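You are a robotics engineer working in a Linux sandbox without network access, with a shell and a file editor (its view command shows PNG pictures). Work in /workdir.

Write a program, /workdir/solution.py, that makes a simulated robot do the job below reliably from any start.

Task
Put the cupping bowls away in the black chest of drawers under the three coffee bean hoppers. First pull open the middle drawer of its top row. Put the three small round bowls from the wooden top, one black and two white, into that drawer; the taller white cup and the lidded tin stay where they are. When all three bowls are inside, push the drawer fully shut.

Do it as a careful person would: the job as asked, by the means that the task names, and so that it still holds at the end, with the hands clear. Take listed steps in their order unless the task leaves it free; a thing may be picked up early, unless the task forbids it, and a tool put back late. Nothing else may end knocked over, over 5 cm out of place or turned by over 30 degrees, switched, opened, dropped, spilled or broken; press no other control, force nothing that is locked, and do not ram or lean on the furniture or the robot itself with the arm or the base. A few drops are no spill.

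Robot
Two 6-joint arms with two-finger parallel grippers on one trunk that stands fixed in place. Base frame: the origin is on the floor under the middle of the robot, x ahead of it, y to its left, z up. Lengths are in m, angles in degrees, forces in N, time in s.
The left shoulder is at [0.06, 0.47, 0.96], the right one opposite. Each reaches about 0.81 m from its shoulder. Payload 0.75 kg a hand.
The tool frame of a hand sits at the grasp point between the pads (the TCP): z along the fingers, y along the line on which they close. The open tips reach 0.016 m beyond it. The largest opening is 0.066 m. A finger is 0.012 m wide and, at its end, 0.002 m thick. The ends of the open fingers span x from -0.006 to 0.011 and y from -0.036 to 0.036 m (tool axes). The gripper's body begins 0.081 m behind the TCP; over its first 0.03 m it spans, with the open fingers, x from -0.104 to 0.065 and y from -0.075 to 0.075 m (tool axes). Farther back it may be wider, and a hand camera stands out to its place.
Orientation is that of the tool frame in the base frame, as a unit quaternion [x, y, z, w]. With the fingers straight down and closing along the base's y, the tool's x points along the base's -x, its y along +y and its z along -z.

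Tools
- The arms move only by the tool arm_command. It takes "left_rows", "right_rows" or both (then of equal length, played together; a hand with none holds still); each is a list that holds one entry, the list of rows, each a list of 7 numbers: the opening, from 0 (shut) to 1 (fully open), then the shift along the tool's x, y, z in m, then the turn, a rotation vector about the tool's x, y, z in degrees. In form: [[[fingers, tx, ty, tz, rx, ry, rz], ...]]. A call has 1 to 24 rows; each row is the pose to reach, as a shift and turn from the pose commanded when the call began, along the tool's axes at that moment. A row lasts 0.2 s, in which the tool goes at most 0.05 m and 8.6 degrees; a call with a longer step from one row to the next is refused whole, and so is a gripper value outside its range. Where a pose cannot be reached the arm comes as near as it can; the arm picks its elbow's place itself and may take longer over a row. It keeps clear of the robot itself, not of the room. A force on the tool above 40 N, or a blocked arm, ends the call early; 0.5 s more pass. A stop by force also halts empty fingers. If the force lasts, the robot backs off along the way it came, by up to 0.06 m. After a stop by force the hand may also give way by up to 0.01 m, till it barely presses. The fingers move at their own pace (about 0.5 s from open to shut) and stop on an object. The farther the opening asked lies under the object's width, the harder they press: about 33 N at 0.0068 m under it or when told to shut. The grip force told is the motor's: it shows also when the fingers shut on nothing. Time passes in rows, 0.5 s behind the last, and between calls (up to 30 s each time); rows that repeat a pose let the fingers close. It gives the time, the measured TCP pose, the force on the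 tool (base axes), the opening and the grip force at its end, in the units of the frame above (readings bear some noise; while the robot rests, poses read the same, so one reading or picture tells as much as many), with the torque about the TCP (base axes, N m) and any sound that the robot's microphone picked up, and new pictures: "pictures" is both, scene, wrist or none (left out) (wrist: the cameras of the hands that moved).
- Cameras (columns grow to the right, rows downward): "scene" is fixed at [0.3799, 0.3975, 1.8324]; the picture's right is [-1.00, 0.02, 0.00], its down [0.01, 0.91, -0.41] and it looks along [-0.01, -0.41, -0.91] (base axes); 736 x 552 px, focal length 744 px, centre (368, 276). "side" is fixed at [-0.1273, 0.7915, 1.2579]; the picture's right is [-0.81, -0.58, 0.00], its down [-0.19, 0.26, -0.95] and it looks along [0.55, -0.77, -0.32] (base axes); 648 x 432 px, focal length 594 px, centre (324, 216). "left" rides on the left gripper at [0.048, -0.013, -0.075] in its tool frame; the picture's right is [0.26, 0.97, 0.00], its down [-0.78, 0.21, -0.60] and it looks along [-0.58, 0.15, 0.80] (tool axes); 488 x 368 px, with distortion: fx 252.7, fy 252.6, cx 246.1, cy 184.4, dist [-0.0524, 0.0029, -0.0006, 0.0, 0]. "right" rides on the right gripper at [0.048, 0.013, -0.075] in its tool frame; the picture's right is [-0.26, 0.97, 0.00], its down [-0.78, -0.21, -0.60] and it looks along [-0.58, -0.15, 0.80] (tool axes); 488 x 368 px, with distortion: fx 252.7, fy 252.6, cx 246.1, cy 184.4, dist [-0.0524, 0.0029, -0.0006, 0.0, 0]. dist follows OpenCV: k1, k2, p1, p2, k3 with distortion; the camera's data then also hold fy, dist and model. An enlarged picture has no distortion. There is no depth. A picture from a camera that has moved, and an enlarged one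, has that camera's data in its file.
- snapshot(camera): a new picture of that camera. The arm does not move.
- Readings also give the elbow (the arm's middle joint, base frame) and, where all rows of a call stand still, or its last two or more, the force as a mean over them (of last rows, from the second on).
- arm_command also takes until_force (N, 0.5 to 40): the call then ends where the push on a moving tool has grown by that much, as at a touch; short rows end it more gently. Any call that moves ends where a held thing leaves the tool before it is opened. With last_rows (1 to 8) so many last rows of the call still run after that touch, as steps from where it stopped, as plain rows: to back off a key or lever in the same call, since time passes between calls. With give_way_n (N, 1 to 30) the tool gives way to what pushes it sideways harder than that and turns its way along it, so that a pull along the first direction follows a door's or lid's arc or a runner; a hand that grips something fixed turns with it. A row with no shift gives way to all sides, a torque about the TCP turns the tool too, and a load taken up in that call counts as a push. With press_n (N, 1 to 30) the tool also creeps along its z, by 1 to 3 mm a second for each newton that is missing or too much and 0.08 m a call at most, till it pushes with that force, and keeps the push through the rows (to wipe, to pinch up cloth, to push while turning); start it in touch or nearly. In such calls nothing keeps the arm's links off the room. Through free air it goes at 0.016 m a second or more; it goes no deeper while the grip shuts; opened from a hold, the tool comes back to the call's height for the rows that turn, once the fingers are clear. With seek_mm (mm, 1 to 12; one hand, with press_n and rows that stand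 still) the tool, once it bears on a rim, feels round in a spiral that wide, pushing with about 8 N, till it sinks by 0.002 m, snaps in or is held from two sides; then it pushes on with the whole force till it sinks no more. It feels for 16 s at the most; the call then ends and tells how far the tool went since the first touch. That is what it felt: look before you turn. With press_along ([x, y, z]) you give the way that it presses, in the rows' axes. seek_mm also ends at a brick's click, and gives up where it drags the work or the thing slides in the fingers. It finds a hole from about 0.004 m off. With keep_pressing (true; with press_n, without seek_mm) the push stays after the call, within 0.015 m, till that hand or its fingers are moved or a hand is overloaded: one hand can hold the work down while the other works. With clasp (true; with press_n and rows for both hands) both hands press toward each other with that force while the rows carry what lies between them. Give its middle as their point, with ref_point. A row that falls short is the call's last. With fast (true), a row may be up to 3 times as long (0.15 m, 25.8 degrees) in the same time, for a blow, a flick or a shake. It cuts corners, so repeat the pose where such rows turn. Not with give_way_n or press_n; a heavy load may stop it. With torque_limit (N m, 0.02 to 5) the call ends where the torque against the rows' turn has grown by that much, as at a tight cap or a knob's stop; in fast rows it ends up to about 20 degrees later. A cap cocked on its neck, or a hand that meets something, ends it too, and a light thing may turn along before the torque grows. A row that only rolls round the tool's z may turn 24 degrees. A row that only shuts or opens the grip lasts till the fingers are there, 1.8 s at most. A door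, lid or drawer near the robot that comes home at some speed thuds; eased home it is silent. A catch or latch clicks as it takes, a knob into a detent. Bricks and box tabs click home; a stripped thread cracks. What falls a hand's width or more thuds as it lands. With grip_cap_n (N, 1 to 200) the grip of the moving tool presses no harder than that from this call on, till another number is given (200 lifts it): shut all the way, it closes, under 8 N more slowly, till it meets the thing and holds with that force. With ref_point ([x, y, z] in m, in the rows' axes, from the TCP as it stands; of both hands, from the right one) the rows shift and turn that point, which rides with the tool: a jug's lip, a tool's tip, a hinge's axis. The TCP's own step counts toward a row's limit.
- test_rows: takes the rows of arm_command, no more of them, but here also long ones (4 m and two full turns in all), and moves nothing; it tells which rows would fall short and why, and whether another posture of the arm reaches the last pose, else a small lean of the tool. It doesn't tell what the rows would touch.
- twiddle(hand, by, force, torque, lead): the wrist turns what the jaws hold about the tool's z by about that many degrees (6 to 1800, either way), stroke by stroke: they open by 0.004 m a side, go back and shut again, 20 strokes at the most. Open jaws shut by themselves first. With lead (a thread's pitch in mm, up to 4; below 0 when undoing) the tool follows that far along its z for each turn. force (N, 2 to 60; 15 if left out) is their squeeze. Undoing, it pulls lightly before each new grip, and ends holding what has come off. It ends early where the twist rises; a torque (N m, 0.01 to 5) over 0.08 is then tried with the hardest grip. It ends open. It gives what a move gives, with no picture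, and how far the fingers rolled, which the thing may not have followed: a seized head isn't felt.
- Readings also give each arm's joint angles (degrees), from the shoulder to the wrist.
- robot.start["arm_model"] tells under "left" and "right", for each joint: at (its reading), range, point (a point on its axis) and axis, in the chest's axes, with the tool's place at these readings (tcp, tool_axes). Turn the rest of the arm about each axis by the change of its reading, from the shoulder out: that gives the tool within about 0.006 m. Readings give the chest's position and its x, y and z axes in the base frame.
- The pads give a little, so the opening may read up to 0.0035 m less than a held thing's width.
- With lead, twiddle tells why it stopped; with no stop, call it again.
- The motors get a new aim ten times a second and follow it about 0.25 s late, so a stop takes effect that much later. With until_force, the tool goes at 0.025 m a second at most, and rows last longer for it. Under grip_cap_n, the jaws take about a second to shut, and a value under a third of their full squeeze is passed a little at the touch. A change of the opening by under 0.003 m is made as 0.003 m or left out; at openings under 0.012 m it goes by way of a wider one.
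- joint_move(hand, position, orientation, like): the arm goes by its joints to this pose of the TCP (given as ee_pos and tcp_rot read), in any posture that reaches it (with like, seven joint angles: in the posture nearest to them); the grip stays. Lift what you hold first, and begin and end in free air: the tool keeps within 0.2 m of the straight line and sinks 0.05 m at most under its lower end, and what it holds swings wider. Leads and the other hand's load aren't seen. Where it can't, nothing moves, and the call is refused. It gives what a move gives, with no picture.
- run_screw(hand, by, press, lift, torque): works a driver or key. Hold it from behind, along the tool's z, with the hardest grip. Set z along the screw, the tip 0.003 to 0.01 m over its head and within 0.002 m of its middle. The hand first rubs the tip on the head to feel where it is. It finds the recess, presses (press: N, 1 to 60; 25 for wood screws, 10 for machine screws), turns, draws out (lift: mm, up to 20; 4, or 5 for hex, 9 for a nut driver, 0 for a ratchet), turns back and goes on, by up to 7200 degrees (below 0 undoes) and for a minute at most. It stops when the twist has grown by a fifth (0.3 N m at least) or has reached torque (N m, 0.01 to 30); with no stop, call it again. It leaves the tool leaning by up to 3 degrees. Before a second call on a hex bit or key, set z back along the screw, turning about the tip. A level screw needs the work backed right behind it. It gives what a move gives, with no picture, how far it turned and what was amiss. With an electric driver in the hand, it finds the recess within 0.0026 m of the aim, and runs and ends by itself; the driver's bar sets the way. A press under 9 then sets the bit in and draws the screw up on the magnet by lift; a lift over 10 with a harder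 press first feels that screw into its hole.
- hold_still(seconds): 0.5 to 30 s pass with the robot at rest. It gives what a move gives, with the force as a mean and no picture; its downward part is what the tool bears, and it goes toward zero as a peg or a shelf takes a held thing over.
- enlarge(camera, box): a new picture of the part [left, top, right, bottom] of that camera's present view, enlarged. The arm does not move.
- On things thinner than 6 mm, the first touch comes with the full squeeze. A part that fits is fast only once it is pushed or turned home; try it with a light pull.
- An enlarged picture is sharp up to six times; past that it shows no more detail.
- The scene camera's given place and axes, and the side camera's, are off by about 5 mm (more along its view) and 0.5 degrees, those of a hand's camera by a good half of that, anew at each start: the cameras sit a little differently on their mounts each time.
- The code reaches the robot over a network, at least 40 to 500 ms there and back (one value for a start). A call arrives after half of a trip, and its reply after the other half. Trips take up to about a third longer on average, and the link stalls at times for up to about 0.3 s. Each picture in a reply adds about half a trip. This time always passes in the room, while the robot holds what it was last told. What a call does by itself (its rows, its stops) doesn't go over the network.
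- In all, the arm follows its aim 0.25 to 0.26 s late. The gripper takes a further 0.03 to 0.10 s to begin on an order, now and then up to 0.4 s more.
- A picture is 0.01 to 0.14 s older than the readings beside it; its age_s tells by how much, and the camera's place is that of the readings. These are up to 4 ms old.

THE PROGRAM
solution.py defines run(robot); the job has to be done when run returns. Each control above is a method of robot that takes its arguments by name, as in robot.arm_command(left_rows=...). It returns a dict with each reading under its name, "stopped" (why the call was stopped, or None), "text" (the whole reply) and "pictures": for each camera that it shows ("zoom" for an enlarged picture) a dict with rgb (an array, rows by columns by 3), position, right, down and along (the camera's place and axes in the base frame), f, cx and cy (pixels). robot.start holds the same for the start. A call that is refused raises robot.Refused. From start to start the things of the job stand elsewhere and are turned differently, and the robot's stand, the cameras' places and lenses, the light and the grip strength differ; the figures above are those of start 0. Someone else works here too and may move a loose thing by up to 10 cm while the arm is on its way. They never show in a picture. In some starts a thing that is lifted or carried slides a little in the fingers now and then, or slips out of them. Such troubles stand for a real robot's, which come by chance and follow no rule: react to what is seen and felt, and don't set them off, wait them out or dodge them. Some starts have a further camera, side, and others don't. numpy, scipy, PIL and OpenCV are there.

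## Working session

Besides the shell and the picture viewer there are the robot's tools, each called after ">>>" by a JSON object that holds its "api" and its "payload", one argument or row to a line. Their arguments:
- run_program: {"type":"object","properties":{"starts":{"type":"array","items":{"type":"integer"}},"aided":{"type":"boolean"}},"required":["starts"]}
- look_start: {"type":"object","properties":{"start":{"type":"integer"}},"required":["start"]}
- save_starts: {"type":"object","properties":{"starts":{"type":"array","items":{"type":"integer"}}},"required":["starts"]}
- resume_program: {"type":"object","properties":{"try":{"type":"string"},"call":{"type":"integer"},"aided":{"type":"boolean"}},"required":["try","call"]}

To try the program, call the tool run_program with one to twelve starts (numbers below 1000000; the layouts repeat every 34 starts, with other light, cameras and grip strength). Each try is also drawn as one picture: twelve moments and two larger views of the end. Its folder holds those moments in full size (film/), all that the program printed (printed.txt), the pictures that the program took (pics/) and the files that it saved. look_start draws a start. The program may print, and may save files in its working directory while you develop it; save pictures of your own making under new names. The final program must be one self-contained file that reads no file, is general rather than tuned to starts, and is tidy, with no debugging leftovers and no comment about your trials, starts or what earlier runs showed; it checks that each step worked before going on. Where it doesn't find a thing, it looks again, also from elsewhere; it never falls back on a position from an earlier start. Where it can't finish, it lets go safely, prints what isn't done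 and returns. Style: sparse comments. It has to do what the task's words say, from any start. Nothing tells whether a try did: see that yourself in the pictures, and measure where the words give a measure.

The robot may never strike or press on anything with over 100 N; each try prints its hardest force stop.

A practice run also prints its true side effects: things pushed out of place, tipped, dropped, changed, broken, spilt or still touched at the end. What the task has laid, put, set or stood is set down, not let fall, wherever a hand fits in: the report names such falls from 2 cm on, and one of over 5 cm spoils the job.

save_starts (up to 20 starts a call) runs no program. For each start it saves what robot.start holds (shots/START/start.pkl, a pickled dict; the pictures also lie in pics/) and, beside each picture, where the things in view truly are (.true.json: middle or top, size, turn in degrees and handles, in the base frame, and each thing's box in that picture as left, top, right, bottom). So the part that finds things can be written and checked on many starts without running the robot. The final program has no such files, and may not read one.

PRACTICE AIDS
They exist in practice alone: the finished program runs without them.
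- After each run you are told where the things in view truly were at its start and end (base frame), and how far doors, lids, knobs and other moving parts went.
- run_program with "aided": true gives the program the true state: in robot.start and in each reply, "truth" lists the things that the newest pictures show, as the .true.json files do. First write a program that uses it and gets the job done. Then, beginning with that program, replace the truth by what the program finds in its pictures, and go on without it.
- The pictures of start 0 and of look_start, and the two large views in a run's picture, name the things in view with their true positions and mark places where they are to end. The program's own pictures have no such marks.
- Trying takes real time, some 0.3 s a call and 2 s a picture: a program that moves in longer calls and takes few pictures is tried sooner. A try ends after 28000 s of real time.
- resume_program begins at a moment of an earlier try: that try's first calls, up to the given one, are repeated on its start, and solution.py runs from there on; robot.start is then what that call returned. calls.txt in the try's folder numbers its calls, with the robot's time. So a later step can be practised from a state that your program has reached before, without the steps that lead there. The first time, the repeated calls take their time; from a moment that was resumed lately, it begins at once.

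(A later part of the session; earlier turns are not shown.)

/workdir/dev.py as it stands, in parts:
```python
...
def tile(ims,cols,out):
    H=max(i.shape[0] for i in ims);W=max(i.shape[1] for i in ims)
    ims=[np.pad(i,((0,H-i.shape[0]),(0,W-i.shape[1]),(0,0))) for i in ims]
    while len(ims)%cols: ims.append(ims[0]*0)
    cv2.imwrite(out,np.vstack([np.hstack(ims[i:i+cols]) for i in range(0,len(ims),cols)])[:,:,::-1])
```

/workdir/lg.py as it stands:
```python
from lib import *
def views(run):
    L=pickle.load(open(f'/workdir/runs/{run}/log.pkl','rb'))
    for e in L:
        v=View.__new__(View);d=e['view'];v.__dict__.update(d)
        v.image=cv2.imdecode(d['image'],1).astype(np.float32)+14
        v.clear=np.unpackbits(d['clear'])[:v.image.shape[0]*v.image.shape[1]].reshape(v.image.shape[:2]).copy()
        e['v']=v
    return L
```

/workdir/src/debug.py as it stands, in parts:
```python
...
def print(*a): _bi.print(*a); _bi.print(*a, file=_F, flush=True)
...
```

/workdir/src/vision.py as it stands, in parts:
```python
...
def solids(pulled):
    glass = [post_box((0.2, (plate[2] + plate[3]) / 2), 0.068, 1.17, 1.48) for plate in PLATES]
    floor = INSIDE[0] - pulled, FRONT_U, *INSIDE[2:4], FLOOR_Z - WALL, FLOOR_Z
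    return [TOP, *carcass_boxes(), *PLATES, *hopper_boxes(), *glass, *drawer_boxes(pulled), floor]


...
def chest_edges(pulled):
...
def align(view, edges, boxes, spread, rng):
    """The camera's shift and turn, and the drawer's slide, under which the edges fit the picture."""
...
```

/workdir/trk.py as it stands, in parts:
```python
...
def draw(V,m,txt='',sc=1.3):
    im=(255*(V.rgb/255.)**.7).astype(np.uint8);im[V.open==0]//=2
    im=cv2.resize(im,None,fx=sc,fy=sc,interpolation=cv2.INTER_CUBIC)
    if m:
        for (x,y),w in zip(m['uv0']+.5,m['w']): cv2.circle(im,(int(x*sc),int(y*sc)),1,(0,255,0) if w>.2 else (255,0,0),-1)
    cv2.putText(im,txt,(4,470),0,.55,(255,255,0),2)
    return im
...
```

>>> {"api": "run_program", "payload": {
  "starts": [148,158,127,128,129,130,132,133,134,135]
}}

```text
start 148: the program ran to its end; ended at 115 s after 66 calls; force stops 15, the hardest at 63 N; side effects: none; picture: runs/019_start148/film.png
truly, at the start (base frame, m): top spare lid drawer middle [0.501, -0.522, 0.754], slid to 0.0 (shut 0.0, open 0.218); cupping bowl middle [0.158, -0.75, 0.93], turned -109.0 degrees; cupping bowl middle [0.258, -0.674, 0.93], turned -41.0 degrees; cupping bowl middle [0.24, -0.856, 0.93], turned 45.0 degrees; locker door nine middle [0.582, 0.369, 1.208], turned to 0.0 degrees (shut 0.0, open 95.0); kenya bean bin lever middle [0.572, -0.482, 1.166], turned to -0.0 degrees (shut 0.0, open 50.0); decaf bean bin lever middle [0.423, -0.63, 1.166], turned to -0.0 degrees (shut 0.0, open 50.0); locker door thirteen middle [0.582, 0.369, 0.982], turned to 0.0 degrees (shut 0.0, open 95.0); locker door five middle [0.582, 0.369, 1.432], turned to 0.0 degrees (shut 0.0, open 95.0); brazil bean bin lever middle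 [0.72, -0.333, 1.166], turned to -0.0 degrees (shut 0.0, open 50.0)
truly, at the end (base frame, m): top spare lid drawer middle [0.37, -0.391, 0.754], slid to 0.1852 (shut 0.0, open 0.218); cupping bowl middle [0.158, -0.75, 0.93], turned -109.0 degrees; inside of the top spare lid drawer top [0.408, -0.43, 0.696], turned -135.0 degrees; cupping bowl middle [0.258, -0.674, 0.93], turned -41.0 degrees; cupping bowl middle [0.24, -0.856, 0.93], turned 45.0 degrees; decaf bean bin lever middle [0.423, -0.63, 1.166], turned to -0.0 degrees (shut 0.0, open 50.0); kenya bean bin lever middle [0.572, -0.482, 1.166], turned to -0.0 degrees (shut 0.0, open 50.0); locker door nine middle [0.582, 0.369, 1.208], turned to 0.0 degrees (shut 0.0, open 95.0); locker door thirteen middle [0.582, 0.369, 0.982], turned to 0.0 degrees (shut 0.0, open 95.0); decaf bean bin hopper lid middle [0.492, -0.62, 1.466], turned to -0.0 degrees (shut 0.0, open 100.0)
truly, parts that move: top spare lid drawer slides from 0 (shut) to 218 (open) mm: 0 at the start, 0 to 204.4 on the way, 185.2 at the end; locker door nine turns from 0 (shut) to 95 (open) degrees: 0 at the start, 0 to 0 on the way, 0 at the end; kenya bean bin lever turns from 0 (shut) to 50 (open) degrees: -0 at the start, -0 to -0 on the way, -0 at the end; decaf bean bin lever turns from 0 (shut) to 50 (open) degrees: -0 at the start, -0 to -0 on the way, -0 at the end; locker door thirteen turns from 0 (shut) to 95 (open) degrees: 0 at the start, 0 to 0 on the way, 0 at the end; locker door five turns from 0 (shut) to 95 (open) degrees: 0 at the start, 0 to 0 on the way, 0 at the end; brazil bean bin lever turns from 0 (shut) to 50 (open) degrees: -0 at the start, -0 to -0 on the way, -0 at the end; decaf bean bin hopper lid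 turns from 0 (shut) to 100 (open) degrees: -0 at the start, -0 to -0 on the way, -0 at the end
Trying again: the right arm was halted: stopped in row 2 (right hand): the force on the tool passed its limit at 46 N (the readings are from after the stop); the commanded pose is now the measured one
Trying again: the right arm was halted: stopped in row 2 (right hand): the force on the tool passed its limit at 63 N (the readings are from after the stop); the commanded pose is now the measured one
Trying again: the right arm was halted: stopped in row 2 (right hand): the force on the tool passed its limit at 45 N (the readings are from after the stop); the commanded pose is now the measured one
Trying again: the right arm was halted: stopped in row 2 (right hand): the force on the tool passed its limit at 47 N (the readings are from after the stop); the commanded pose is now the measured one
Trying again: the right arm was halted: stopped in row 2 (right hand): the force on the tool passed its limit at 56 N (the readings are from after the stop); the commanded pose is now the measured one
Not done: the right arm was halted: stopped in row 2 (right hand): the force on the tool passed its limit at 56 N (the readings are from after the stop); the commanded pose is now the measured one. 0 of 3 bowls are in the drawer, which stands 0.001 m open.
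cpu 28 looks 6 MB 212

start 158: the program ran to its end; ended at 359 s after 141 calls; force stops 0; side effects: none; picture: runs/019_start158/film.png
truly, at the start (base frame, m): top spare lid drawer middle [0.501, -0.522, 0.754], slid to 0.0 (shut 0.0, open 0.218); cupping bowl middle [0.209, -0.788, 0.93], turned 95.0 degrees; cupping bowl middle [0.258, -0.657, 0.93], turned 135.0 degrees; cupping bowl middle [0.299, -0.878, 0.93], turned 132.0 degrees; decaf bean bin lever middle [0.423, -0.63, 1.166], turned to -0.0 degrees (shut 0.0, open 50.0); kenya bean bin lever middle [0.572, -0.482, 1.166], turned to -0.0 degrees (shut 0.0, open 50.0); locker door nine middle [0.582, 0.369, 1.208], turned to 0.0 degrees (shut 0.0, open 95.0); locker door thirteen middle [0.582, 0.369, 0.982], turned to 0.0 degrees (shut 0.0, open 95.0); locker door five middle [0.582, 0.369, 1.432], turned to 0.0 degrees (shut 0.0, open 95.0); brazil bean bin lever middle [0.72, -0.333, 1.166], turned to -0.0 degrees (shut 0.0, open 50.0); locker door seventeen middle [0.582, 0.369, 0.758], turned to 0.0 degrees (shut 0.0, open 95.0); decaf bean bin hopper lid middle [0.492, -0.62, 1.466], turned to -0.0 degrees (shut 0.0, open 100.0); locker door ten middle [0.724, 0.227, 1.208], turned to 0.0 degrees (shut 0.0, open 95.0); locker door fourteen middle [0.724, 0.227, 0.982], turned to 0.0 degrees (shut 0.0, open 95.0)
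truly, at the end (base frame, m): top spare lid drawer middle [0.501, -0.522, 0.754], slid to -0.0 (shut 0.0, open 0.218); cupping bowl middle [0.537, -0.482, 0.726], turned -90.0 degrees; cupping bowl middle [0.464, -0.56, 0.726], turned -111.0 degrees; cupping bowl middle [0.56, -0.589, 0.726], turned 153.0 degrees; decaf bean bin lever middle [0.423, -0.63, 1.166], turned to -0.0 degrees (shut 0.0, open 50.0); kenya bean bin lever middle [0.572, -0.482, 1.166], turned to -0.0 degrees (shut 0.0, open 50.0); locker door nine middle [0.582, 0.369, 1.208], turned to 0.0 degrees (shut 0.0, open 95.0); locker door thirteen middle [0.582, 0.369, 0.982], turned to 0.0 degrees (shut 0.0, open 95.0); decaf bean bin hopper lid middle [0.492, -0.62, 1.466], turned to -0.0 degrees (shut 0.0, open 100.0)
truly, parts that move: top spare lid drawer slides from 0 (shut) to 218 (open) mm: 0 at the start, 0 to 195.6 on the way, -0 at the end; decaf bean bin lever turns from 0 (shut) to 50 (open) degrees: -0 at the start, -0 to -0 on the way, -0 at the end; kenya bean bin lever turns from 0 (shut) to 50 (open) degrees: -0 at the start, -0 to -0 on the way, -0 at the end; locker door nine turns from 0 (shut) to 95 (open) degrees: 0 at the start, 0 to 0 on the way, 0 at the end; locker door thirteen turns from 0 (shut) to 95 (open) degrees: 0 at the start, 0 to 0 on the way, 0 at the end; locker door five turns from 0 (shut) to 95 (open) degrees: 0 at the start, 0 to 0 on the way, 0 at the end; brazil bean bin lever turns from 0 (shut) to 50 (open) degrees: -0 at the start, -0 to -0 on the way, -0 at the end; locker door seventeen turns from 0 (shut) to 95 (open) degrees: 0 at the start, 0 to 0 on the way, 0 at the end
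Trying again: the bowl is no longer where it was seen
Done: the three bowls are in the drawer and it is shut.
cpu 93 looks 38 MB 244

start 127: the program ran to its end; ended at 317 s after 144 calls; force stops 0; side effects: none; picture: runs/019_start127/film.png
truly, at the start (base frame, m): top spare lid drawer middle [0.642, -0.31, 0.754], slid to 0.0 (shut 0.0, open 0.218); cupping bowl middle [0.383, -0.528, 0.93], turned -130.0 degrees; cupping bowl middle [0.456, -0.392, 0.93], turned 45.0 degrees; cupping bowl middle [0.441, -0.679, 0.93], turned 39.0 degrees; decaf bean bin lever middle [0.565, -0.418, 1.166], turned to -0.0 degrees (shut 0.0, open 50.0); locker door nine middle [0.724, 0.581, 1.208], turned to 0.0 degrees (shut 0.0, open 95.0)
truly, at the end (base frame, m): top spare lid drawer middle [0.642, -0.31, 0.754], slid to -0.0 (shut 0.0, open 0.218); cupping bowl middle [0.602, -0.349, 0.726], turned 72.0 degrees; cupping bowl middle [0.712, -0.373, 0.726], turned 85.0 degrees; cupping bowl middle [0.685, -0.268, 0.726], turned 148.0 degrees; decaf bean bin lever middle [0.565, -0.418, 1.166], turned to -0.0 degrees (shut 0.0, open 50.0); refill tin lid middle [0.548, -0.626, 1.025], turned -135.0 degrees; refill tin middle [0.548, -0.626, 0.955], turned -135.0 degrees; top sachet drawer middle [0.43, -0.522, 0.754], slid to 0.0 (shut 0.0, open 0.218)
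truly, parts that move: top spare lid drawer slides from 0 (shut) to 218 (open) mm: 0 at the start, 0 to 218.4 on the way, -0 at the end; decaf bean bin lever turns from 0 (shut) to 50 (open) degrees: -0 at the start, -0 to -0 on the way, -0 at the end; locker door nine turns from 0 (shut) to 95 (open) degrees: 0 at the start, 0 to 0 on the way, 0 at the end; top sachet drawer slides from 0 (shut) to 218 (open) mm: 0 at the start, 0 to 0 on the way, 0 at the end; kenya bean bin lever turns from 0 (shut) to 50 (open) degrees: -0 at the start, -0 to -0 on the way, -0 at the end; brazil bean bin lever turns from 0 (shut) to 50 (open) degrees: -0 at the start, -0 to -0 on the way, -0 at the end; decaf bean bin hopper lid turns from 0 (shut) to 100 (open) degrees: -0 at the start, -0 to -0 on the way, -0 at the end; second spare lid drawer slides from 0 (shut) to 218 (open) mm: 0 at the start, 0 to 0 on the way, 0 at the end
Done: the three bowls are in the drawer and it is shut.
cpu 68 looks 35 MB 222

start 128: the program ran to its end; ended at 322 s after 142 calls; force stops 0; side effects: none; picture: runs/019_start128/film.png
truly, at the start (base frame, m): top spare lid drawer middle [0.571, -0.593, 0.754], slid to 0.0 (shut 0.0, open 0.218); cupping bowl middle [0.247, -0.817, 0.93], turned 6.0 degrees; cupping bowl middle [0.386, -0.741, 0.93], turned -27.0 degrees; cupping bowl middle [0.31, -0.928, 0.93], turned 45.0 degrees; locker door nine middle [0.653, 0.298, 1.208], turned to 0.0 degrees (shut 0.0, open 95.0); locker door thirteen middle [0.653, 0.298, 0.982], turned to 0.0 degrees (shut 0.0, open 95.0); kenya bean bin lever middle [0.643, -0.552, 1.166], turned to -0.0 degrees (shut 0.0, open 50.0); decaf bean bin lever middle [0.494, -0.701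, 1.166], turned to -0.0 degrees (shut 0.0, open 50.0)
truly, at the end (base frame, m): top spare lid drawer middle [0.571, -0.593, 0.754], slid to -0.0 (shut 0.0, open 0.218); cupping bowl middle [0.531, -0.633, 0.726], turned -161.0 degrees; cupping bowl middle [0.643, -0.67, 0.726], turned -78.0 degrees; cupping bowl middle [0.618, -0.564, 0.726], turned -147.0 degrees; decaf bean bin lever middle [0.494, -0.701, 1.166], turned to -0.0 degrees (shut 0.0, open 50.0); kenya bean bin lever middle [0.643, -0.552, 1.166], turned to -0.0 degrees (shut 0.0, open 50.0); locker door nine middle [0.653, 0.298, 1.208], turned to 0.0 degrees (shut 0.0, open 95.0)
truly, parts that move: top spare lid drawer slides from 0 (shut) to 218 (open) mm: 0 at the start, 0 to 218.4 on the way, -0 at the end; locker door nine turns from 0 (shut) to 95 (open) degrees: 0 at the start, 0 to 0 on the way, 0 at the end; locker door thirteen turns from 0 (shut) to 95 (open) degrees: 0 at the start, 0 to 0 on the way, 0 at the end; kenya bean bin lever turns from 0 (shut) to 50 (open) degrees: -0 at the start, -0 to -0 on the way, -0 at the end; decaf bean bin lever turns from 0 (shut) to 50 (open) degrees: -0 at the start, -0 to -0 on the way, -0 at the end; brazil bean bin lever turns from 0 (shut) to 50 (open) degrees: -0 at the start, -0 to -0 on the way, -0 at the end; decaf bean bin hopper lid turns from 0 (shut) to 100 (open) degrees: -0 at the start, -0 to -0 on the way, -0 at the end; top sachet drawer slides from 0 (shut) to 218 (open) mm: 0 at the start, 0 to 0 on the way, 0 at the end
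Done: the three bowls are in the drawer and it is shut.
cpu 69 looks 37 MB 223

start 129: the program ran to its end; ended at 488 s after 204 calls; force stops 0; side effects: none; picture: runs/019_start129/film.png
truly, at the start (base frame, m): top spare lid drawer middle [0.623, 0.285, 0.754], slid to 0.0 (shut 0.0, open 0.218); cupping bowl middle [0.57, 0.06, 0.93], turned 90.0 degrees; cupping bowl middle [0.55, 0.18, 0.93], turned 90.0 degrees; cupping bowl middle [0.653, -0.066, 0.93], turned 46.0 degrees; decaf bean bin lever middle [0.645, 0.154, 1.166], turned to -0.0 degrees (shut 0.0, open 50.0); kenya bean bin lever middle [0.645, 0.364, 1.166], turned to -0.0 degrees (shut 0.0, open 50.0)
truly, at the end (base frame, m): top spare lid drawer middle [0.623, 0.285, 0.754], slid to -0.0 (shut 0.0, open 0.218); cupping bowl middle [0.636, 0.343, 0.726], turned -111.0 degrees; cupping bowl middle [0.725, 0.286, 0.726], turned 126.0 degrees; cupping bowl middle [0.63, 0.244, 0.726], turned 17.0 degrees; brazil bean bin lever middle [0.645, 0.574, 1.166], turned to -0.0 degrees (shut 0.0, open 50.0); kenya bean bin lever middle [0.645, 0.364, 1.166], turned to -0.0 degrees (shut 0.0, open 50.0)
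truly, parts that move: top spare lid drawer slides from 0 (shut) to 218 (open) mm: 0 at the start, 0 to 218.4 on the way, -0 at the end; decaf bean bin lever turns from 0 (shut) to 50 (open) degrees: -0 at the start, -0 to -0 on the way, -0 at the end; kenya bean bin lever turns from 0 (shut) to 50 (open) degrees: -0 at the start, -0 to -0 on the way, -0 at the end; decaf bean bin hopper lid turns from 0 (shut) to 100 (open) degrees: -0 at the start, -0 to -0 on the way, -0 at the end; top sachet drawer slides from 0 (shut) to 218 (open) mm: 0 at the start, 0 to 0 on the way, 0 at the end; second spare lid drawer slides from 0 (shut) to 218 (open) mm: 0 at the start, 0 to 0 on the way, 0 at the end; top napkin drawer slides from 0 (shut) to 218 (open) mm: 0 at the start, 0 to 0 on the way, 0 at the end; second sachet drawer slides from 0 (shut) to 218 (open) mm: 0 at the start, 0 to 0 on the way, 0 at the end
Trying again: the bowl is no longer where it was seen
Done: the three bowls are in the drawer and it is shut.
cpu 102 looks 50 MB 276

start 130: the program ran to its end; ended at 297 s after 140 calls; force stops 0; side effects: none; picture: runs/019_start130/film.png
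truly, at the start (base frame, m): top spare lid drawer middle [0.642, -0.31, 0.754], slid to 0.0 (shut 0.0, open 0.218); cupping bowl middle [0.323, -0.573, 0.93], turned 46.0 degrees; cupping bowl middle [0.415, -0.465, 0.93], turned -162.0 degrees; cupping bowl middle [0.438, -0.651, 0.93], turned 45.0 degrees; decaf bean bin lever middle [0.565, -0.418, 1.166], turned to -0.0 degrees (shut 0.0, open 50.0); kenya bean bin lever middle [0.713, -0.269, 1.166], turned to -0.0 degrees (shut 0.0, open 50.0); locker door nine middle [0.724, 0.581, 1.208], turned to 0.0 degrees (shut 0.0, open 95.0)
truly, at the end (base frame, m): top spare lid drawer middle [0.642, -0.31, 0.754], slid to -0.0 (shut 0.0, open 0.218); cupping bowl middle [0.609, -0.346, 0.726], turned -112.0 degrees; cupping bowl middle [0.709, -0.411, 0.726], turned -160.0 degrees; cupping bowl middle [0.711, -0.295, 0.726], turned -177.0 degrees; decaf bean bin lever middle [0.565, -0.418, 1.166], turned to -0.0 degrees (shut 0.0, open 50.0); refill tin lid middle [0.534, -0.704, 1.025], turned -135.0 degrees; refill tin middle [0.534, -0.704, 0.955], turned -135.0 degrees; top sachet drawer middle [0.43, -0.522, 0.754], slid to 0.0 (shut 0.0, open 0.218)
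truly, parts that move: top spare lid drawer slides from 0 (shut) to 218 (open) mm: 0 at the start, 0 to 218.4 on the way, -0 at the end; decaf bean bin lever turns from 0 (shut) to 50 (open) degrees: -0 at the start, -0 to -0 on the way, -0 at the end; kenya bean bin lever turns from 0 (shut) to 50 (open) degrees: -0 at the start, -0 to -0 on the way, -0 at the end; locker door nine turns from 0 (shut) to 95 (open) degrees: 0 at the start, 0 to 0 on the way, 0 at the end; top sachet drawer slides from 0 (shut) to 218 (open) mm: 0 at the start, 0 to 0 on the way, 0 at the end; brazil bean bin lever turns from 0 (shut) to 50 (open) degrees: -0 at the start, -0 to -0 on the way, -0 at the end; decaf bean bin hopper lid turns from 0 (shut) to 100 (open) degrees: -0 at the start, -0 to -0 on the way, -0 at the end; second spare lid drawer slides from 0 (shut) to 218 (open) mm: 0 at the start, 0 to 0 on the way, 0 at the end
Done: the three bowls are in the drawer and it is shut.
cpu 64 looks 35 MB 227

start 132: the program ran to its end; ended at 536 s after 232 calls; force stops 6, the hardest at 40 N; side effects: none; picture: runs/019_start132/film.png
truly, at the start (base frame, m): top spare lid drawer middle [0.642, -0.168, 0.754], slid to 0.0 (shut 0.0, open 0.218); cupping bowl middle [0.357, -0.351, 0.93], turned 8.0 degrees; cupping bowl middle [0.462, -0.245, 0.93], turned 45.0 degrees; cupping bowl middle [0.458, -0.426, 0.93], turned 45.0 degrees; decaf bean bin lever middle [0.565, -0.276, 1.166], turned to -0.0 degrees (shut 0.0, open 50.0); refill tin lid middle [0.554, -0.479, 1.025], turned -135.0 degrees; refill tin middle [0.554, -0.479, 0.955], turned -135.0 degrees; top sachet drawer middle [0.43, -0.381, 0.754], slid to 0.0 (shut 0.0, open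 0.218); decaf bean bin hopper lid middle [0.634, -0.266, 1.466], turned to -0.0 degrees (shut 0.0, open 100.0)
truly, at the end (base frame, m): top spare lid drawer middle [0.642, -0.168, 0.754], slid to -0.0 (shut 0.0, open 0.218); cupping bowl middle [0.607, -0.209, 0.726], turned 170.0 degrees; cupping bowl middle [0.709, -0.238, 0.726], turned 100.0 degrees; cupping bowl middle [0.68, -0.128, 0.726], turned 167.0 degrees; refill tin lid middle [0.554, -0.479, 1.025], turned -135.0 degrees; refill tin middle [0.554, -0.479, 0.955], turned -135.0 degrees; decaf bean bin lever middle [0.565, -0.276, 1.166], turned to -0.0 degrees (shut 0.0, open 50.0); top sachet drawer middle [0.43, -0.381, 0.754], slid to 0.0 (shut 0.0, open 0.218)
truly, parts that move: top spare lid drawer slides from 0 (shut) to 218 (open) mm: 0 at the start, 0 to 218.4 on the way, -0 at the end; decaf bean bin lever turns from 0 (shut) to 50 (open) degrees: -0 at the start, -0 to -0 on the way, -0 at the end; top sachet drawer slides from 0 (shut) to 218 (open) mm: 0 at the start, 0 to 0 on the way, 0 at the end; decaf bean bin hopper lid turns from 0 (shut) to 100 (open) degrees: -0 at the start, -0 to -0 on the way, -0 at the end; kenya bean bin lever turns from 0 (shut) to 50 (open) degrees: -0 at the start, -0 to -0 on the way, -0 at the end; brazil bean bin lever turns from 0 (shut) to 50 (open) degrees: -0 at the start, -0 to -0 on the way, -0 at the end; second spare lid drawer slides from 0 (shut) to 218 (open) mm: 0 at the start, 0 to 0 on the way, 0 at the end; top napkin drawer slides from 0 (shut) to 218 (open) mm: 0 at the start, 0 to 0 on the way, 0 at the end
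Trying again: the right arm was halted: stopped in row 2 (right hand): the force on the tool passed its limit at 40 N (the readings are from after the stop); the commanded pose is now the measured one
Trying again: the right arm has no free way
Trying again: the right arm has no free way
Trying again: the right arm has no free way
Trying again: the right arm has no free way
Trying again: the right arm has no free way
Trying again: the right arm has no free way
Trying again: the right arm has no free way
Trying again: the right arm has no free way
Trying again: the right arm has no free way
Trying again: the right arm has no free way
Trying again: the right arm has no free way
Trying again: the right arm has no free way
Trying again: the right arm was halted: stopped in row 14 (right hand): the force on the tool passed its limit at 40 N (the readings are from after the stop); the commanded pose is now the measured one
Done: the three bowls are in the drawer and it is shut.
cpu 155 looks 46 MB 327

start 133: the program ran to its end; ended at 326 s after 158 calls; force stops 0; side effects: none; picture: runs/019_start133/film.png
truly, at the start (base frame, m): top spare lid drawer middle [0.642, -0.31, 0.754], slid to 0.0 (shut 0.0, open 0.218); cupping bowl middle [0.395, -0.459, 0.93], turned 116.0 degrees; cupping bowl middle [0.493, -0.356, 0.93], turned 45.0 degrees; cupping bowl middle [0.489, -0.536, 0.93], turned 45.0 degrees; decaf bean bin lever middle [0.565, -0.418, 1.166], turned to -0.0 degrees (shut 0.0, open 50.0); refill tin lid middle [0.585, -0.589, 1.025], turned -135.0 degrees; refill tin middle [0.585, -0.589, 0.955], turned -135.0 degrees; locker door nine middle [0.724, 0.581, 1.208], turned to 0.0 degrees (shut 0.0, open 95.0); locker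 door thirteen middle [0.724, 0.581, 0.982], turned to 0.0 degrees (shut 0.0, open 95.0); kenya bean bin lever middle [0.713, -0.27, 1.166], turned to -0.0 degrees (shut 0.0, open 50.0); top sachet drawer middle [0.43, -0.522, 0.754], slid to 0.0 (shut 0.0, open 0.218); decaf bean bin hopper lid middle [0.634, -0.408, 1.466], turned to -0.0 degrees (shut 0.0, open 100.0)
truly, at the end (base frame, m): top spare lid drawer middle [0.642, -0.31, 0.754], slid to -0.0 (shut 0.0, open 0.218); cupping bowl middle [0.605, -0.349, 0.726], turned -56.0 degrees; cupping bowl middle [0.712, -0.381, 0.726], turned 71.0 degrees; cupping bowl middle [0.679, -0.274, 0.726], turned 109.0 degrees; decaf bean bin lever middle [0.565, -0.418, 1.166], turned to -0.0 degrees (shut 0.0, open 50.0); refill tin lid middle [0.585, -0.589, 1.025], turned -135.0 degrees; refill tin middle [0.585, -0.589, 0.955], turned -135.0 degrees; top sachet drawer middle [0.43, -0.522, 0.754], slid to 0.0 (shut 0.0, open 0.218)
truly, parts that move: top spare lid drawer slides from 0 (shut) to 218 (open) mm: 0 at the start, 0 to 218.4 on the way, -0 at the end; decaf bean bin lever turns from 0 (shut) to 50 (open) degrees: -0 at the start, -0 to -0 on the way, -0 at the end; locker door nine turns from 0 (shut) to 95 (open) degrees: 0 at the start, 0 to 0 on the way, 0 at the end; locker door thirteen turns from 0 (shut) to 95 (open) degrees: 0 at the start, 0 to 0 on the way, 0 at the end; kenya bean bin lever turns from 0 (shut) to 50 (open) degrees: -0 at the start, -0 to -0 on the way, -0 at the end; top sachet drawer slides from 0 (shut) to 218 (open) mm: 0 at the start, 0 to 0 on the way, 0 at the end; decaf bean bin hopper lid turns from 0 (shut) to 100 (open) degrees: -0 at the start, -0 to -0 on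 the way, -0 at the end; brazil bean bin lever turns from 0 (shut) to 50 (open) degrees: -0 at the start, -0 to -0 on the way, -0 at the end
Trying again: the bowl is no longer where it was seen
Done: the three bowls are in the drawer and it is shut.
cpu 73 looks 38 MB 241

start 134: the program ran to its end; ended at 296 s after 134 calls; force stops 0; side effects: none; picture: runs/019_start134/film.png
truly, at the start (base frame, m): top spare lid drawer middle [0.642, -0.381, 0.754], slid to 0.0 (shut 0.0, open 0.218); cupping bowl middle [0.311, -0.617, 0.93], turned -54.0 degrees; cupping bowl middle [0.438, -0.481, 0.93], turned 45.0 degrees; cupping bowl middle [0.435, -0.661, 0.93], turned 45.0 degrees; decaf bean bin lever middle [0.565, -0.489, 1.166], turned to -0.0 degrees (shut 0.0, open 50.0); locker door nine middle [0.724, 0.51, 1.208], turned to 0.0 degrees (shut 0.0, open 95.0); locker door thirteen middle [0.724, 0.51, 0.982], turned to 0.0 degrees (shut 0.0, open 95.0); refill tin lid middle [0.53, -0.714, 1.025], turned -135.0 degrees; kenya bean bin lever middle [0.713, -0.34, 1.166], turned to -0.0 degrees (shut 0.0, open 50.0); refill tin middle [0.53, -0.714, 0.955], turned -135.0 degrees; top sachet drawer middle [0.43, -0.593, 0.754], slid to 0.0 (shut 0.0, open 0.218); locker door five middle [0.724, 0.51, 1.432], turned to 0.0 degrees (shut 0.0, open 95.0)
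truly, at the end (base frame, m): top spare lid drawer middle [0.642, -0.381, 0.754], slid to -0.0 (shut 0.0, open 0.218); cupping bowl middle [0.682, -0.341, 0.726], turned 102.0 degrees; cupping bowl middle [0.708, -0.448, 0.726], turned 37.0 degrees; cupping bowl middle [0.601, -0.42, 0.726], turned -114.0 degrees; decaf bean bin lever middle [0.565, -0.489, 1.166], turned to -0.0 degrees (shut 0.0, open 50.0); refill tin lid middle [0.53, -0.714, 1.025], turned -135.0 degrees; refill tin middle [0.53, -0.714, 0.955], turned -135.0 degrees; top sachet drawer middle [0.43, -0.593, 0.754], slid to 0.0 (shut 0.0, open 0.218)
truly, parts that move: top spare lid drawer slides from 0 (shut) to 218 (open) mm: 0 at the start, 0 to 218.4 on the way, -0 at the end; decaf bean bin lever turns from 0 (shut) to 50 (open) degrees: -0 at the start, -0 to -0 on the way, -0 at the end; locker door nine turns from 0 (shut) to 95 (open) degrees: 0 at the start, 0 to 0 on the way, 0 at the end; locker door thirteen turns from 0 (shut) to 95 (open) degrees: 0 at the start, 0 to 0 on the way, 0 at the end; kenya bean bin lever turns from 0 (shut) to 50 (open) degrees: -0 at the start, -0 to -0 on the way, -0 at the end; top sachet drawer slides from 0 (shut) to 218 (open) mm: 0 at the start, 0 to 0 on the way, 0 at the end; locker door five turns from 0 (shut) to 95 (open) degrees: 0 at the start, 0 to 0 on the way, 0 at the end; brazil bean bin lever turns from 0 (shut) to 50 (open) degrees: -0 at the start, -0 to -0 on the way, -0 at the end
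Done: the three bowls are in the drawer and it is shut.
cpu 65 looks 35 MB 220

start 135: the program ran to its end; ended at 391 s after 169 calls; force stops 0; side effects: none; picture: runs/019_start135/film.png
truly, at the start (base frame, m): top spare lid drawer middle [0.623, 0.285, 0.754], slid to 0.0 (shut 0.0, open 0.218); cupping bowl middle [0.546, -0.1, 0.93], turned 35.0 degrees; cupping bowl middle [0.55, 0.143, 0.93], turned 90.0 degrees; cupping bowl middle [0.589, 0.027, 0.93], turned -87.0 degrees; decaf bean bin lever middle [0.645, 0.154, 1.166], turned to -0.0 degrees (shut 0.0, open 50.0); kenya bean bin lever middle [0.645, 0.364, 1.166], turned to -0.0 degrees (shut 0.0, open 50.0)
truly, at the end (base frame, m): top spare lid drawer middle [0.623, 0.285, 0.754], slid to -0.0 (shut 0.0, open 0.218); cupping bowl middle [0.631, 0.239, 0.726], turned -37.0 degrees; cupping bowl middle [0.724, 0.299, 0.726], turned 140.0 degrees; cupping bowl middle [0.617, 0.348, 0.726], turned 50.0 degrees; brazil bean bin lever middle [0.645, 0.574, 1.166], turned to -0.0 degrees (shut 0.0, open 50.0); kenya bean bin lever middle [0.645, 0.364, 1.166], turned to -0.0 degrees (shut 0.0, open 50.0)
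truly, parts that move: top spare lid drawer slides from 0 (shut) to 218 (open) mm: 0 at the start, 0 to 218.4 on the way, -0 at the end; decaf bean bin lever turns from 0 (shut) to 50 (open) degrees: -0 at the start, -0 to -0 on the way, -0 at the end; kenya bean bin lever turns from 0 (shut) to 50 (open) degrees: -0 at the start, -0 to -0 on the way, -0 at the end; brazil bean bin lever turns from 0 (shut) to 50 (open) degrees: -0 at the start, -0 to -0 on the way, -0 at the end; top sachet drawer slides from 0 (shut) to 218 (open) mm: 0 at the start, 0 to 0 on the way, 0 at the end; second spare lid drawer slides from 0 (shut) to 218 (open) mm: 0 at the start, 0 to 0 on the way, 0 at the end; top napkin drawer slides from 0 (shut) to 218 (open) mm: 0 at the start, 0 to 0 on the way, 0 at the end; second sachet drawer slides from 0 (shut) to 218 (open) mm: 0 at the start, 0 to 0 on the way, 0 at the end
Done: the three bowls are in the drawer and it is shut.
cpu 75 looks 39 MB 221
```

```bash
cd /workdir && awk '$1>=20' runs/019_start148/log.txt | cut -c1-190 | sed 's/(the readings.*//' | head -90
```

```text
  22.3    mv r at [75, -271, 1185] err [-2, -2, -1] [0, 0, 0] F [-10, 1, -11] w 66 lead [-5, 4, -9, 5, 3, -4] 
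  22.3   look 2 right sc 27 chg [-7, 5, -5] [-2, 2, 1] pulled 0 place [402, -419] -45.3 off [-2, -4, -1, 18, 11, -22]
  22.3     rounds [([0.33, 0.48], [76, -281]), ([0.17, 0.28], [58, -404]), ([0.16, 0.1], [191, -421])]
  22.3     rounds [([0.3, 0.06], [293, -388])]
  22.3  bowls [[76, -281], [58, -404], [191, -421]] tin [293, -388] base [[255, -671], [155, -745], [237, -851]]
  22.3 PULL_HANDLE
  22.3   plan pull_plan w 94 gap 20 [-1.0, 0.02, 1.03, -0.36, -0.3, -0.09, 0.2]
  22.3    route ends [35, 35] ('gap', 30, 'len', 559) [49, 36, 108, -54, 81, -132]
  33.6    mv r at [-73, 57, 827] err [-1, 3, -5] [0, 0, 0] F [0, -10, 6] w 40 lead [2, -3, -4, -5, -1, -6] 
  33.6   look 3 right sc 25 chg [-1, -1, -1] [-5, 2, -7] pulled 0 place [402, -420] -45.2 off [-2, -4, 0, 20, 11, -23]
  34.8    mv r at [-72, 52, 827] err [0, -3, -5] [-1, 0, 0] F [-1, 10, -8] w 40 lead [-2, -20, 3, -6, 2, 0] 
  35.8    mv r at [-71, 53, 830] err [2, -1, -2] [0, 0, 0] F [-1, 7, -8] w 40 lead [1, -22, -3, -2, 1, 2] 
  37.7    mv r at [-30, 35, 809] err [2, -1, 0] [0, 0, 0] F [-2, 4, 5] w 40 lead [-2, -1, 0, -4, 1, -1] 
  37.7   look 4 right sc 29 chg [-2, -1, 1] [-2, -1, 0] pulled 0 place [402, -420] -45.2 off [-2, -5, 1, 19, 10, -23]
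  38.9    mv r at [-33, 37, 807] err [0, 1, -1] [0, 0, 0] F [0, -10, 6] w 40 lead [2, -2, -7, 2, 3, -5] 
  40.7    mv r at [-1, 23, 790] err [-1, 0, 1] [0, 0, 0] F [-1, 3, 4] w 40 lead [-3, 1, 0, -5, 0, 1] 
  41.8    jaws 0.0 w 0.0067
  41.8 UNLATCH
  42.6    nudge at [9, 228, 7909] aim [-12, 231, 7905] F [4, 0, 7] 
  43.4    nudge at [3, 228, 7909] aim [-42, 231, 7905] F [7, 2, 6] 
  44.2    nudge at [-4, 230, 7910] aim [-72, 230, 7906] F [12, 0, 6] 
  45.0    nudge at [-9, 230, 7910] aim [-102, 230, 7906] F [14, 3, 4] 
  45.7    nudge at [-16, 230, 7910] aim [-132, 230, 7906] F [19, -1, 3] 
  46.5    nudge at [-34, 231, 7911] aim [-162, 230, 7906] F [19, 3, 2] 
  47.3    nudge at [-99, 229, 7908] aim [-192, 230, 7906] F [12, 4, 4] 
  47.3 DRIVE -1
  52.3    mv r at [-198, 21, 789] err [-10, -2, 0] [0, 1, 0] F [5, -13, -4] w 6 lead [2, -13, -7, -2, 3, -5] 
  56.5    mv r at [-203, 21, 789] err [1, -2, 0] [-1, 0, 0] F [5, -13, 9] w 6 lead [3, -3, -5, 1, -3, -3] 
  56.5   drive -> False
  57.3    anchor right lead [-1, -11, -4, -2, 1, -2] 
  58.6    jaws 0.4 w 0.0266
  60.8    mv r at [-224, 37, 830] err [-1, 1, -1] [0, 1, 0] F [1, 0, -9] w 27 lead [2, -23, -5, -1, 4, 0] 
  60.8 MEASURE_DRAWER 0.2027285860510889
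  60.8   plan viewpoint w 968 gap 35 [1.13, -0.53, 2.06, -0.7, 1.1, -2.71]
  60.8    route ends [19, 35] ('gap', 19, 'len', 313) [64, -31, 118, -40, 63, -156]
  65.7    mv r at [-195, 30, 1135] err [2, -4, 6] [1, 1, -1] F [-5, 8, 6] w 66 lead [-4, -14, 2, -4, -6, -7] 
  65.7   look 5 right sc 68 chg [2, 3, 2] [-2, -2, 1] pulled 1 place [402, -420] -45.2 off [-3, -4, 0, 19, 10, -24]
  65.7 PULL_HANDLE
  65.7   plan pull_plan w 93 gap 20 [-1.0, 0.02, 1.02, -0.38, -0.28, -0.1, 0.2]
  65.7    route ends [35, 35] ('gap', 35, 'len', 329) [49, 36, 107, -53, 81, -132]
  71.0    anchor right lead [-1, -6, -2, 0, -1, -4] 
  71.0    mv r at [-82, 54, 875] err [-10, 3, 42] [3, 3, 2] F [1, -7, 4] w 39 lead [-1, -6, -2, 0, -1, -4] stopped in row 11 (right hand): the force on the tool passed its limit at 41 N (the
  71.0    route ends [35, 35] ('gap', 35, 'len', 43) [49, 36, 107, -53, 81, -132]
  73.2    anchor right lead [-1, -6, -2, -1, -1, -3] 
  73.2    mv r at [-75, 55, 878] err [-2, 4, 45] [2, 1, 1] F [-1, -5, 4] w 39 lead [-1, -6, -2, -1, -1, -3] stopped in row 2 (right hand): the force on the tool passed its limit at 47 N (the
  73.2    route ends [35, 35] ('gap', 35, 'len', 46) [49, 36, 107, -53, 81, -132]
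  75.3    anchor right lead [-1, -6, -2, -1, -1, -3] 
  75.3    mv r at [-69, 57, 879] err [3, 5, 46] [2, 0, 1] F [-1, -3, 4] w 38 lead [-1, -6, -2, -1, -1, -3] stopped in row 2 (right hand): the force on the tool passed its limit at 46 N (the 
Trying again: the right arm was halted: stopped in row 2 (right hand): the force on the tool passed its limit at 46 N 
  75.3 PULL_HANDLE
  75.3   plan pull_plan w 93 gap 20 [-1.0, 0.02, 1.03, -0.38, -0.29, -0.09, 0.2]
  75.3    route ends [35, 35] ('gap', 35, 'len', 47) [49, 36, 107, -53, 82, -133]
  78.4    anchor right lead [-1, -6, -2, -1, -1, -3] 
  78.4    mv r at [-69, 57, 879] err [3, 4, 47] [2, 0, 1] F [-1, -4, 6] w 38 lead [-1, -6, -2, -1, -1, -3] stopped in row 2 (right hand): the force on the tool passed its limit at 46 N (the 
  78.4    route ends [35, 35] ('gap', 35, 'len', 47) [49, 36, 107, -53, 82, -133]
  80.6    anchor right lead [-1, -7, -1, 0, -2, -3] 
  80.6    mv r at [-69, 60, 880] err [4, 7, 48] [2, 0, 1] F [-3, 5, 5] w 38 lead [-1, -7, -1, 0, -2, -3] stopped in row 2 (right hand): the force on the tool passed its limit at 62 N (the re
  80.6    route ends [35, 35] ('gap', 35, 'len', 48) [49, 36, 107, -53, 82, -133]
  83.0    anchor right lead [-1, -7, -2, -1, -1, -3] 
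  83.0    mv r at [-68, 61, 880] err [5, 8, 47] [2, 0, 1] F [0, -5, 2] w 38 lead [-1, -7, -2, -1, -1, -3] stopped in row 2 (right hand): the force on the tool passed its limit at 63 N (the r
Trying again: the right arm was halted: stopped in row 2 (right hand): the force on the tool passed its limit at 63 N 
  83.0 PULL_HANDLE
  83.0   plan pull_plan w 93 gap 20 [-1.0, 0.02, 1.03, -0.39, -0.29, -0.09, 0.2]
  83.0    route ends [35, 35] ('gap', 35, 'len', 49) [49, 37, 107, -53, 82, -132]
  86.6    anchor right lead [-1, -7, -1, -1, -1, -3] 
  86.6    mv r at [-68, 61, 880] err [5, 9, 48] [2, 0, 1] F [0, -3, 3] w 36 lead [-1, -7, -1, -1, -1, -3] stopped in row 2 (right hand): the force on the tool passed its limit at 53 N (the r
  86.6    route ends [35, 35] ('gap', 35, 'len', 49) [49, 37, 107, -53, 82, -132]
  88.8    anchor right lead [-1, -6, -2, 0, -1, -4] 
  88.8    mv r at [-68, 62, 880] err [5, 10, 48] [2, 0, 1] F [0, -3, 4] w 38 lead [-1, -6, -2, 0, -1, -4] stopped in row 2 (right hand): the force on the tool passed its limit at 63 N (the r
  88.8    route ends [35, 35] ('gap', 35, 'len', 50) [49, 37, 107, -53, 82, -132]
  90.9    anchor right lead [0, -7, -1, -1, -2, -1] 
  90.9    mv r at [-68, 62, 881] err [5, 10, 49] [2, -1, 1] F [0, -2, 4] w 38 lead [0, -7, -1, -1, -2, -1] stopped in row 2 (right hand): the force on the tool passed its limit at 45 N (the 
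Trying again: the right arm was halted: stopped in row 2 (right hand): the force on the tool passed its limit at 45 N 
  90.9 PULL_HANDLE
  90.9   plan pull_plan w 93 gap 20 [-1.0, 0.02, 1.03, -0.38, -0.3, -0.09, 0.2]
  90.9    route ends [35, 35] ('gap', 35, 'len', 50) [49, 37, 107, -53, 82, -133]
  94.5    anchor right lead [-1, -6, -3, 0, 0, -1] 
  94.5    mv r at [-68, 63, 880] err [5, 9, 48] [2, -1, 1] F [-1, -3, 2] w 35 lead [-1, -6, -3, 0, 0, -1] stopped in row 2 (right hand): the force on the tool passed its limit at 46 N (the r
  94.5    route ends [35, 35] ('gap', 35, 'len', 50) [49, 37, 107, -53, 82, -133]
  97.3    anchor right lead [-1, -7, -2, -2, 0, -3] 
  97.3    mv r at [-68, 63, 880] err [5, 9, 48] [3, -1, 1] F [0, -2, 2] w 35 lead [-1, -7, -2, -2, 0, -3] stopped in row 2 (right hand): the force on the tool passed its limit at 47 N (the r
  97.3    route ends [35, 35] ('gap', 35, 'len', 49) [49, 37, 107, -53, 82, -133]
 100.1    anchor right lead [-1, -6, -2, -1, 0, -4] 
 100.1    mv r at [-68, 63, 880] err [5, 10, 48] [3, -1, 1] F [0, -3, 3] w 35 lead [-1, -6, -2, -1, 0, -4] stopped in row 2 (right hand): the force on the tool passed its limit at 47 N (the 
Trying again: the right arm was halted: stopped in row 2 (right hand): the force on the tool passed its limit at 47 N 
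 100.1 PULL_HANDLE
 100.1   plan pull_plan w 93 gap 20 [-1.0, 0.02, 1.03, -0.38, -0.29, -0.1, 0.2]
 100.1    route ends [35, 35] ('gap', 35, 'len', 49) [49, 36, 107, -53, 82, -132]
 103.1    anchor right lead [-1, -8, -1, -2, 0, -3] 
 103.1    mv r at [-68, 64, 879] err [5, 12, 47] [3, -1, 1] F [0, -2, 1] w 34 lead [-1, -8, -1, -2, 0, -3] stopped in row 2 (right hand): the force on the tool passed its limit at 54 N (the 
```

View /workdir/runs/019_start148/film.png

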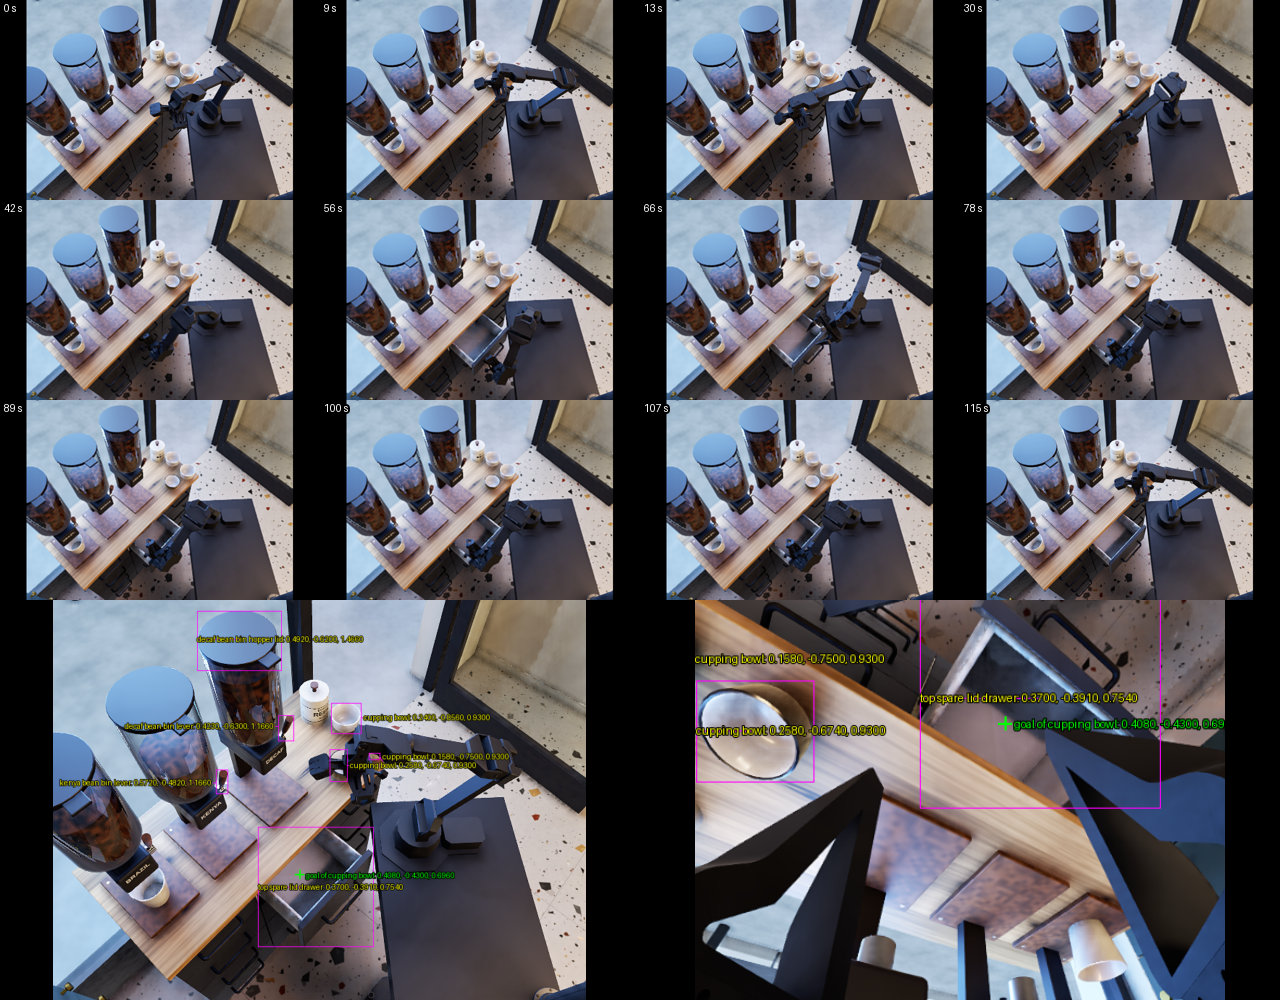

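```bash
cd /workdir && cat > t11.py <<'E'
from lg import *
run,k=sys.argv[1],int(sys.argv[2]);pulls=[float(x) for x in sys.argv[3:]]
e=views(run)[k];v=e['v'];ims=[];rng=np.random.default_rng(0)
spread=np.diag(np.r_[[.004]*3,[.012]*3,.006]**2)
for x in pulls:
    ms=[align(v,chest_edges(x),solids(x),spread,rng) for _ in range(3)]
    print(x,[(round(m.score),round(m.change[6]*1e3)) for m in ms])
    ims.append(draw(v,chest_edges(x),solids(x),txt=str(x),sc=1.4))
tile(ims,2,'view/a.png')
E
python3 t11.py 019_start148 5 0.2027 0.0
```

```text
0.2027 [(66, 1), (66, 1), (66, 1)]
0.0 [(66, 1), (66, 1), (66, 1)]
```

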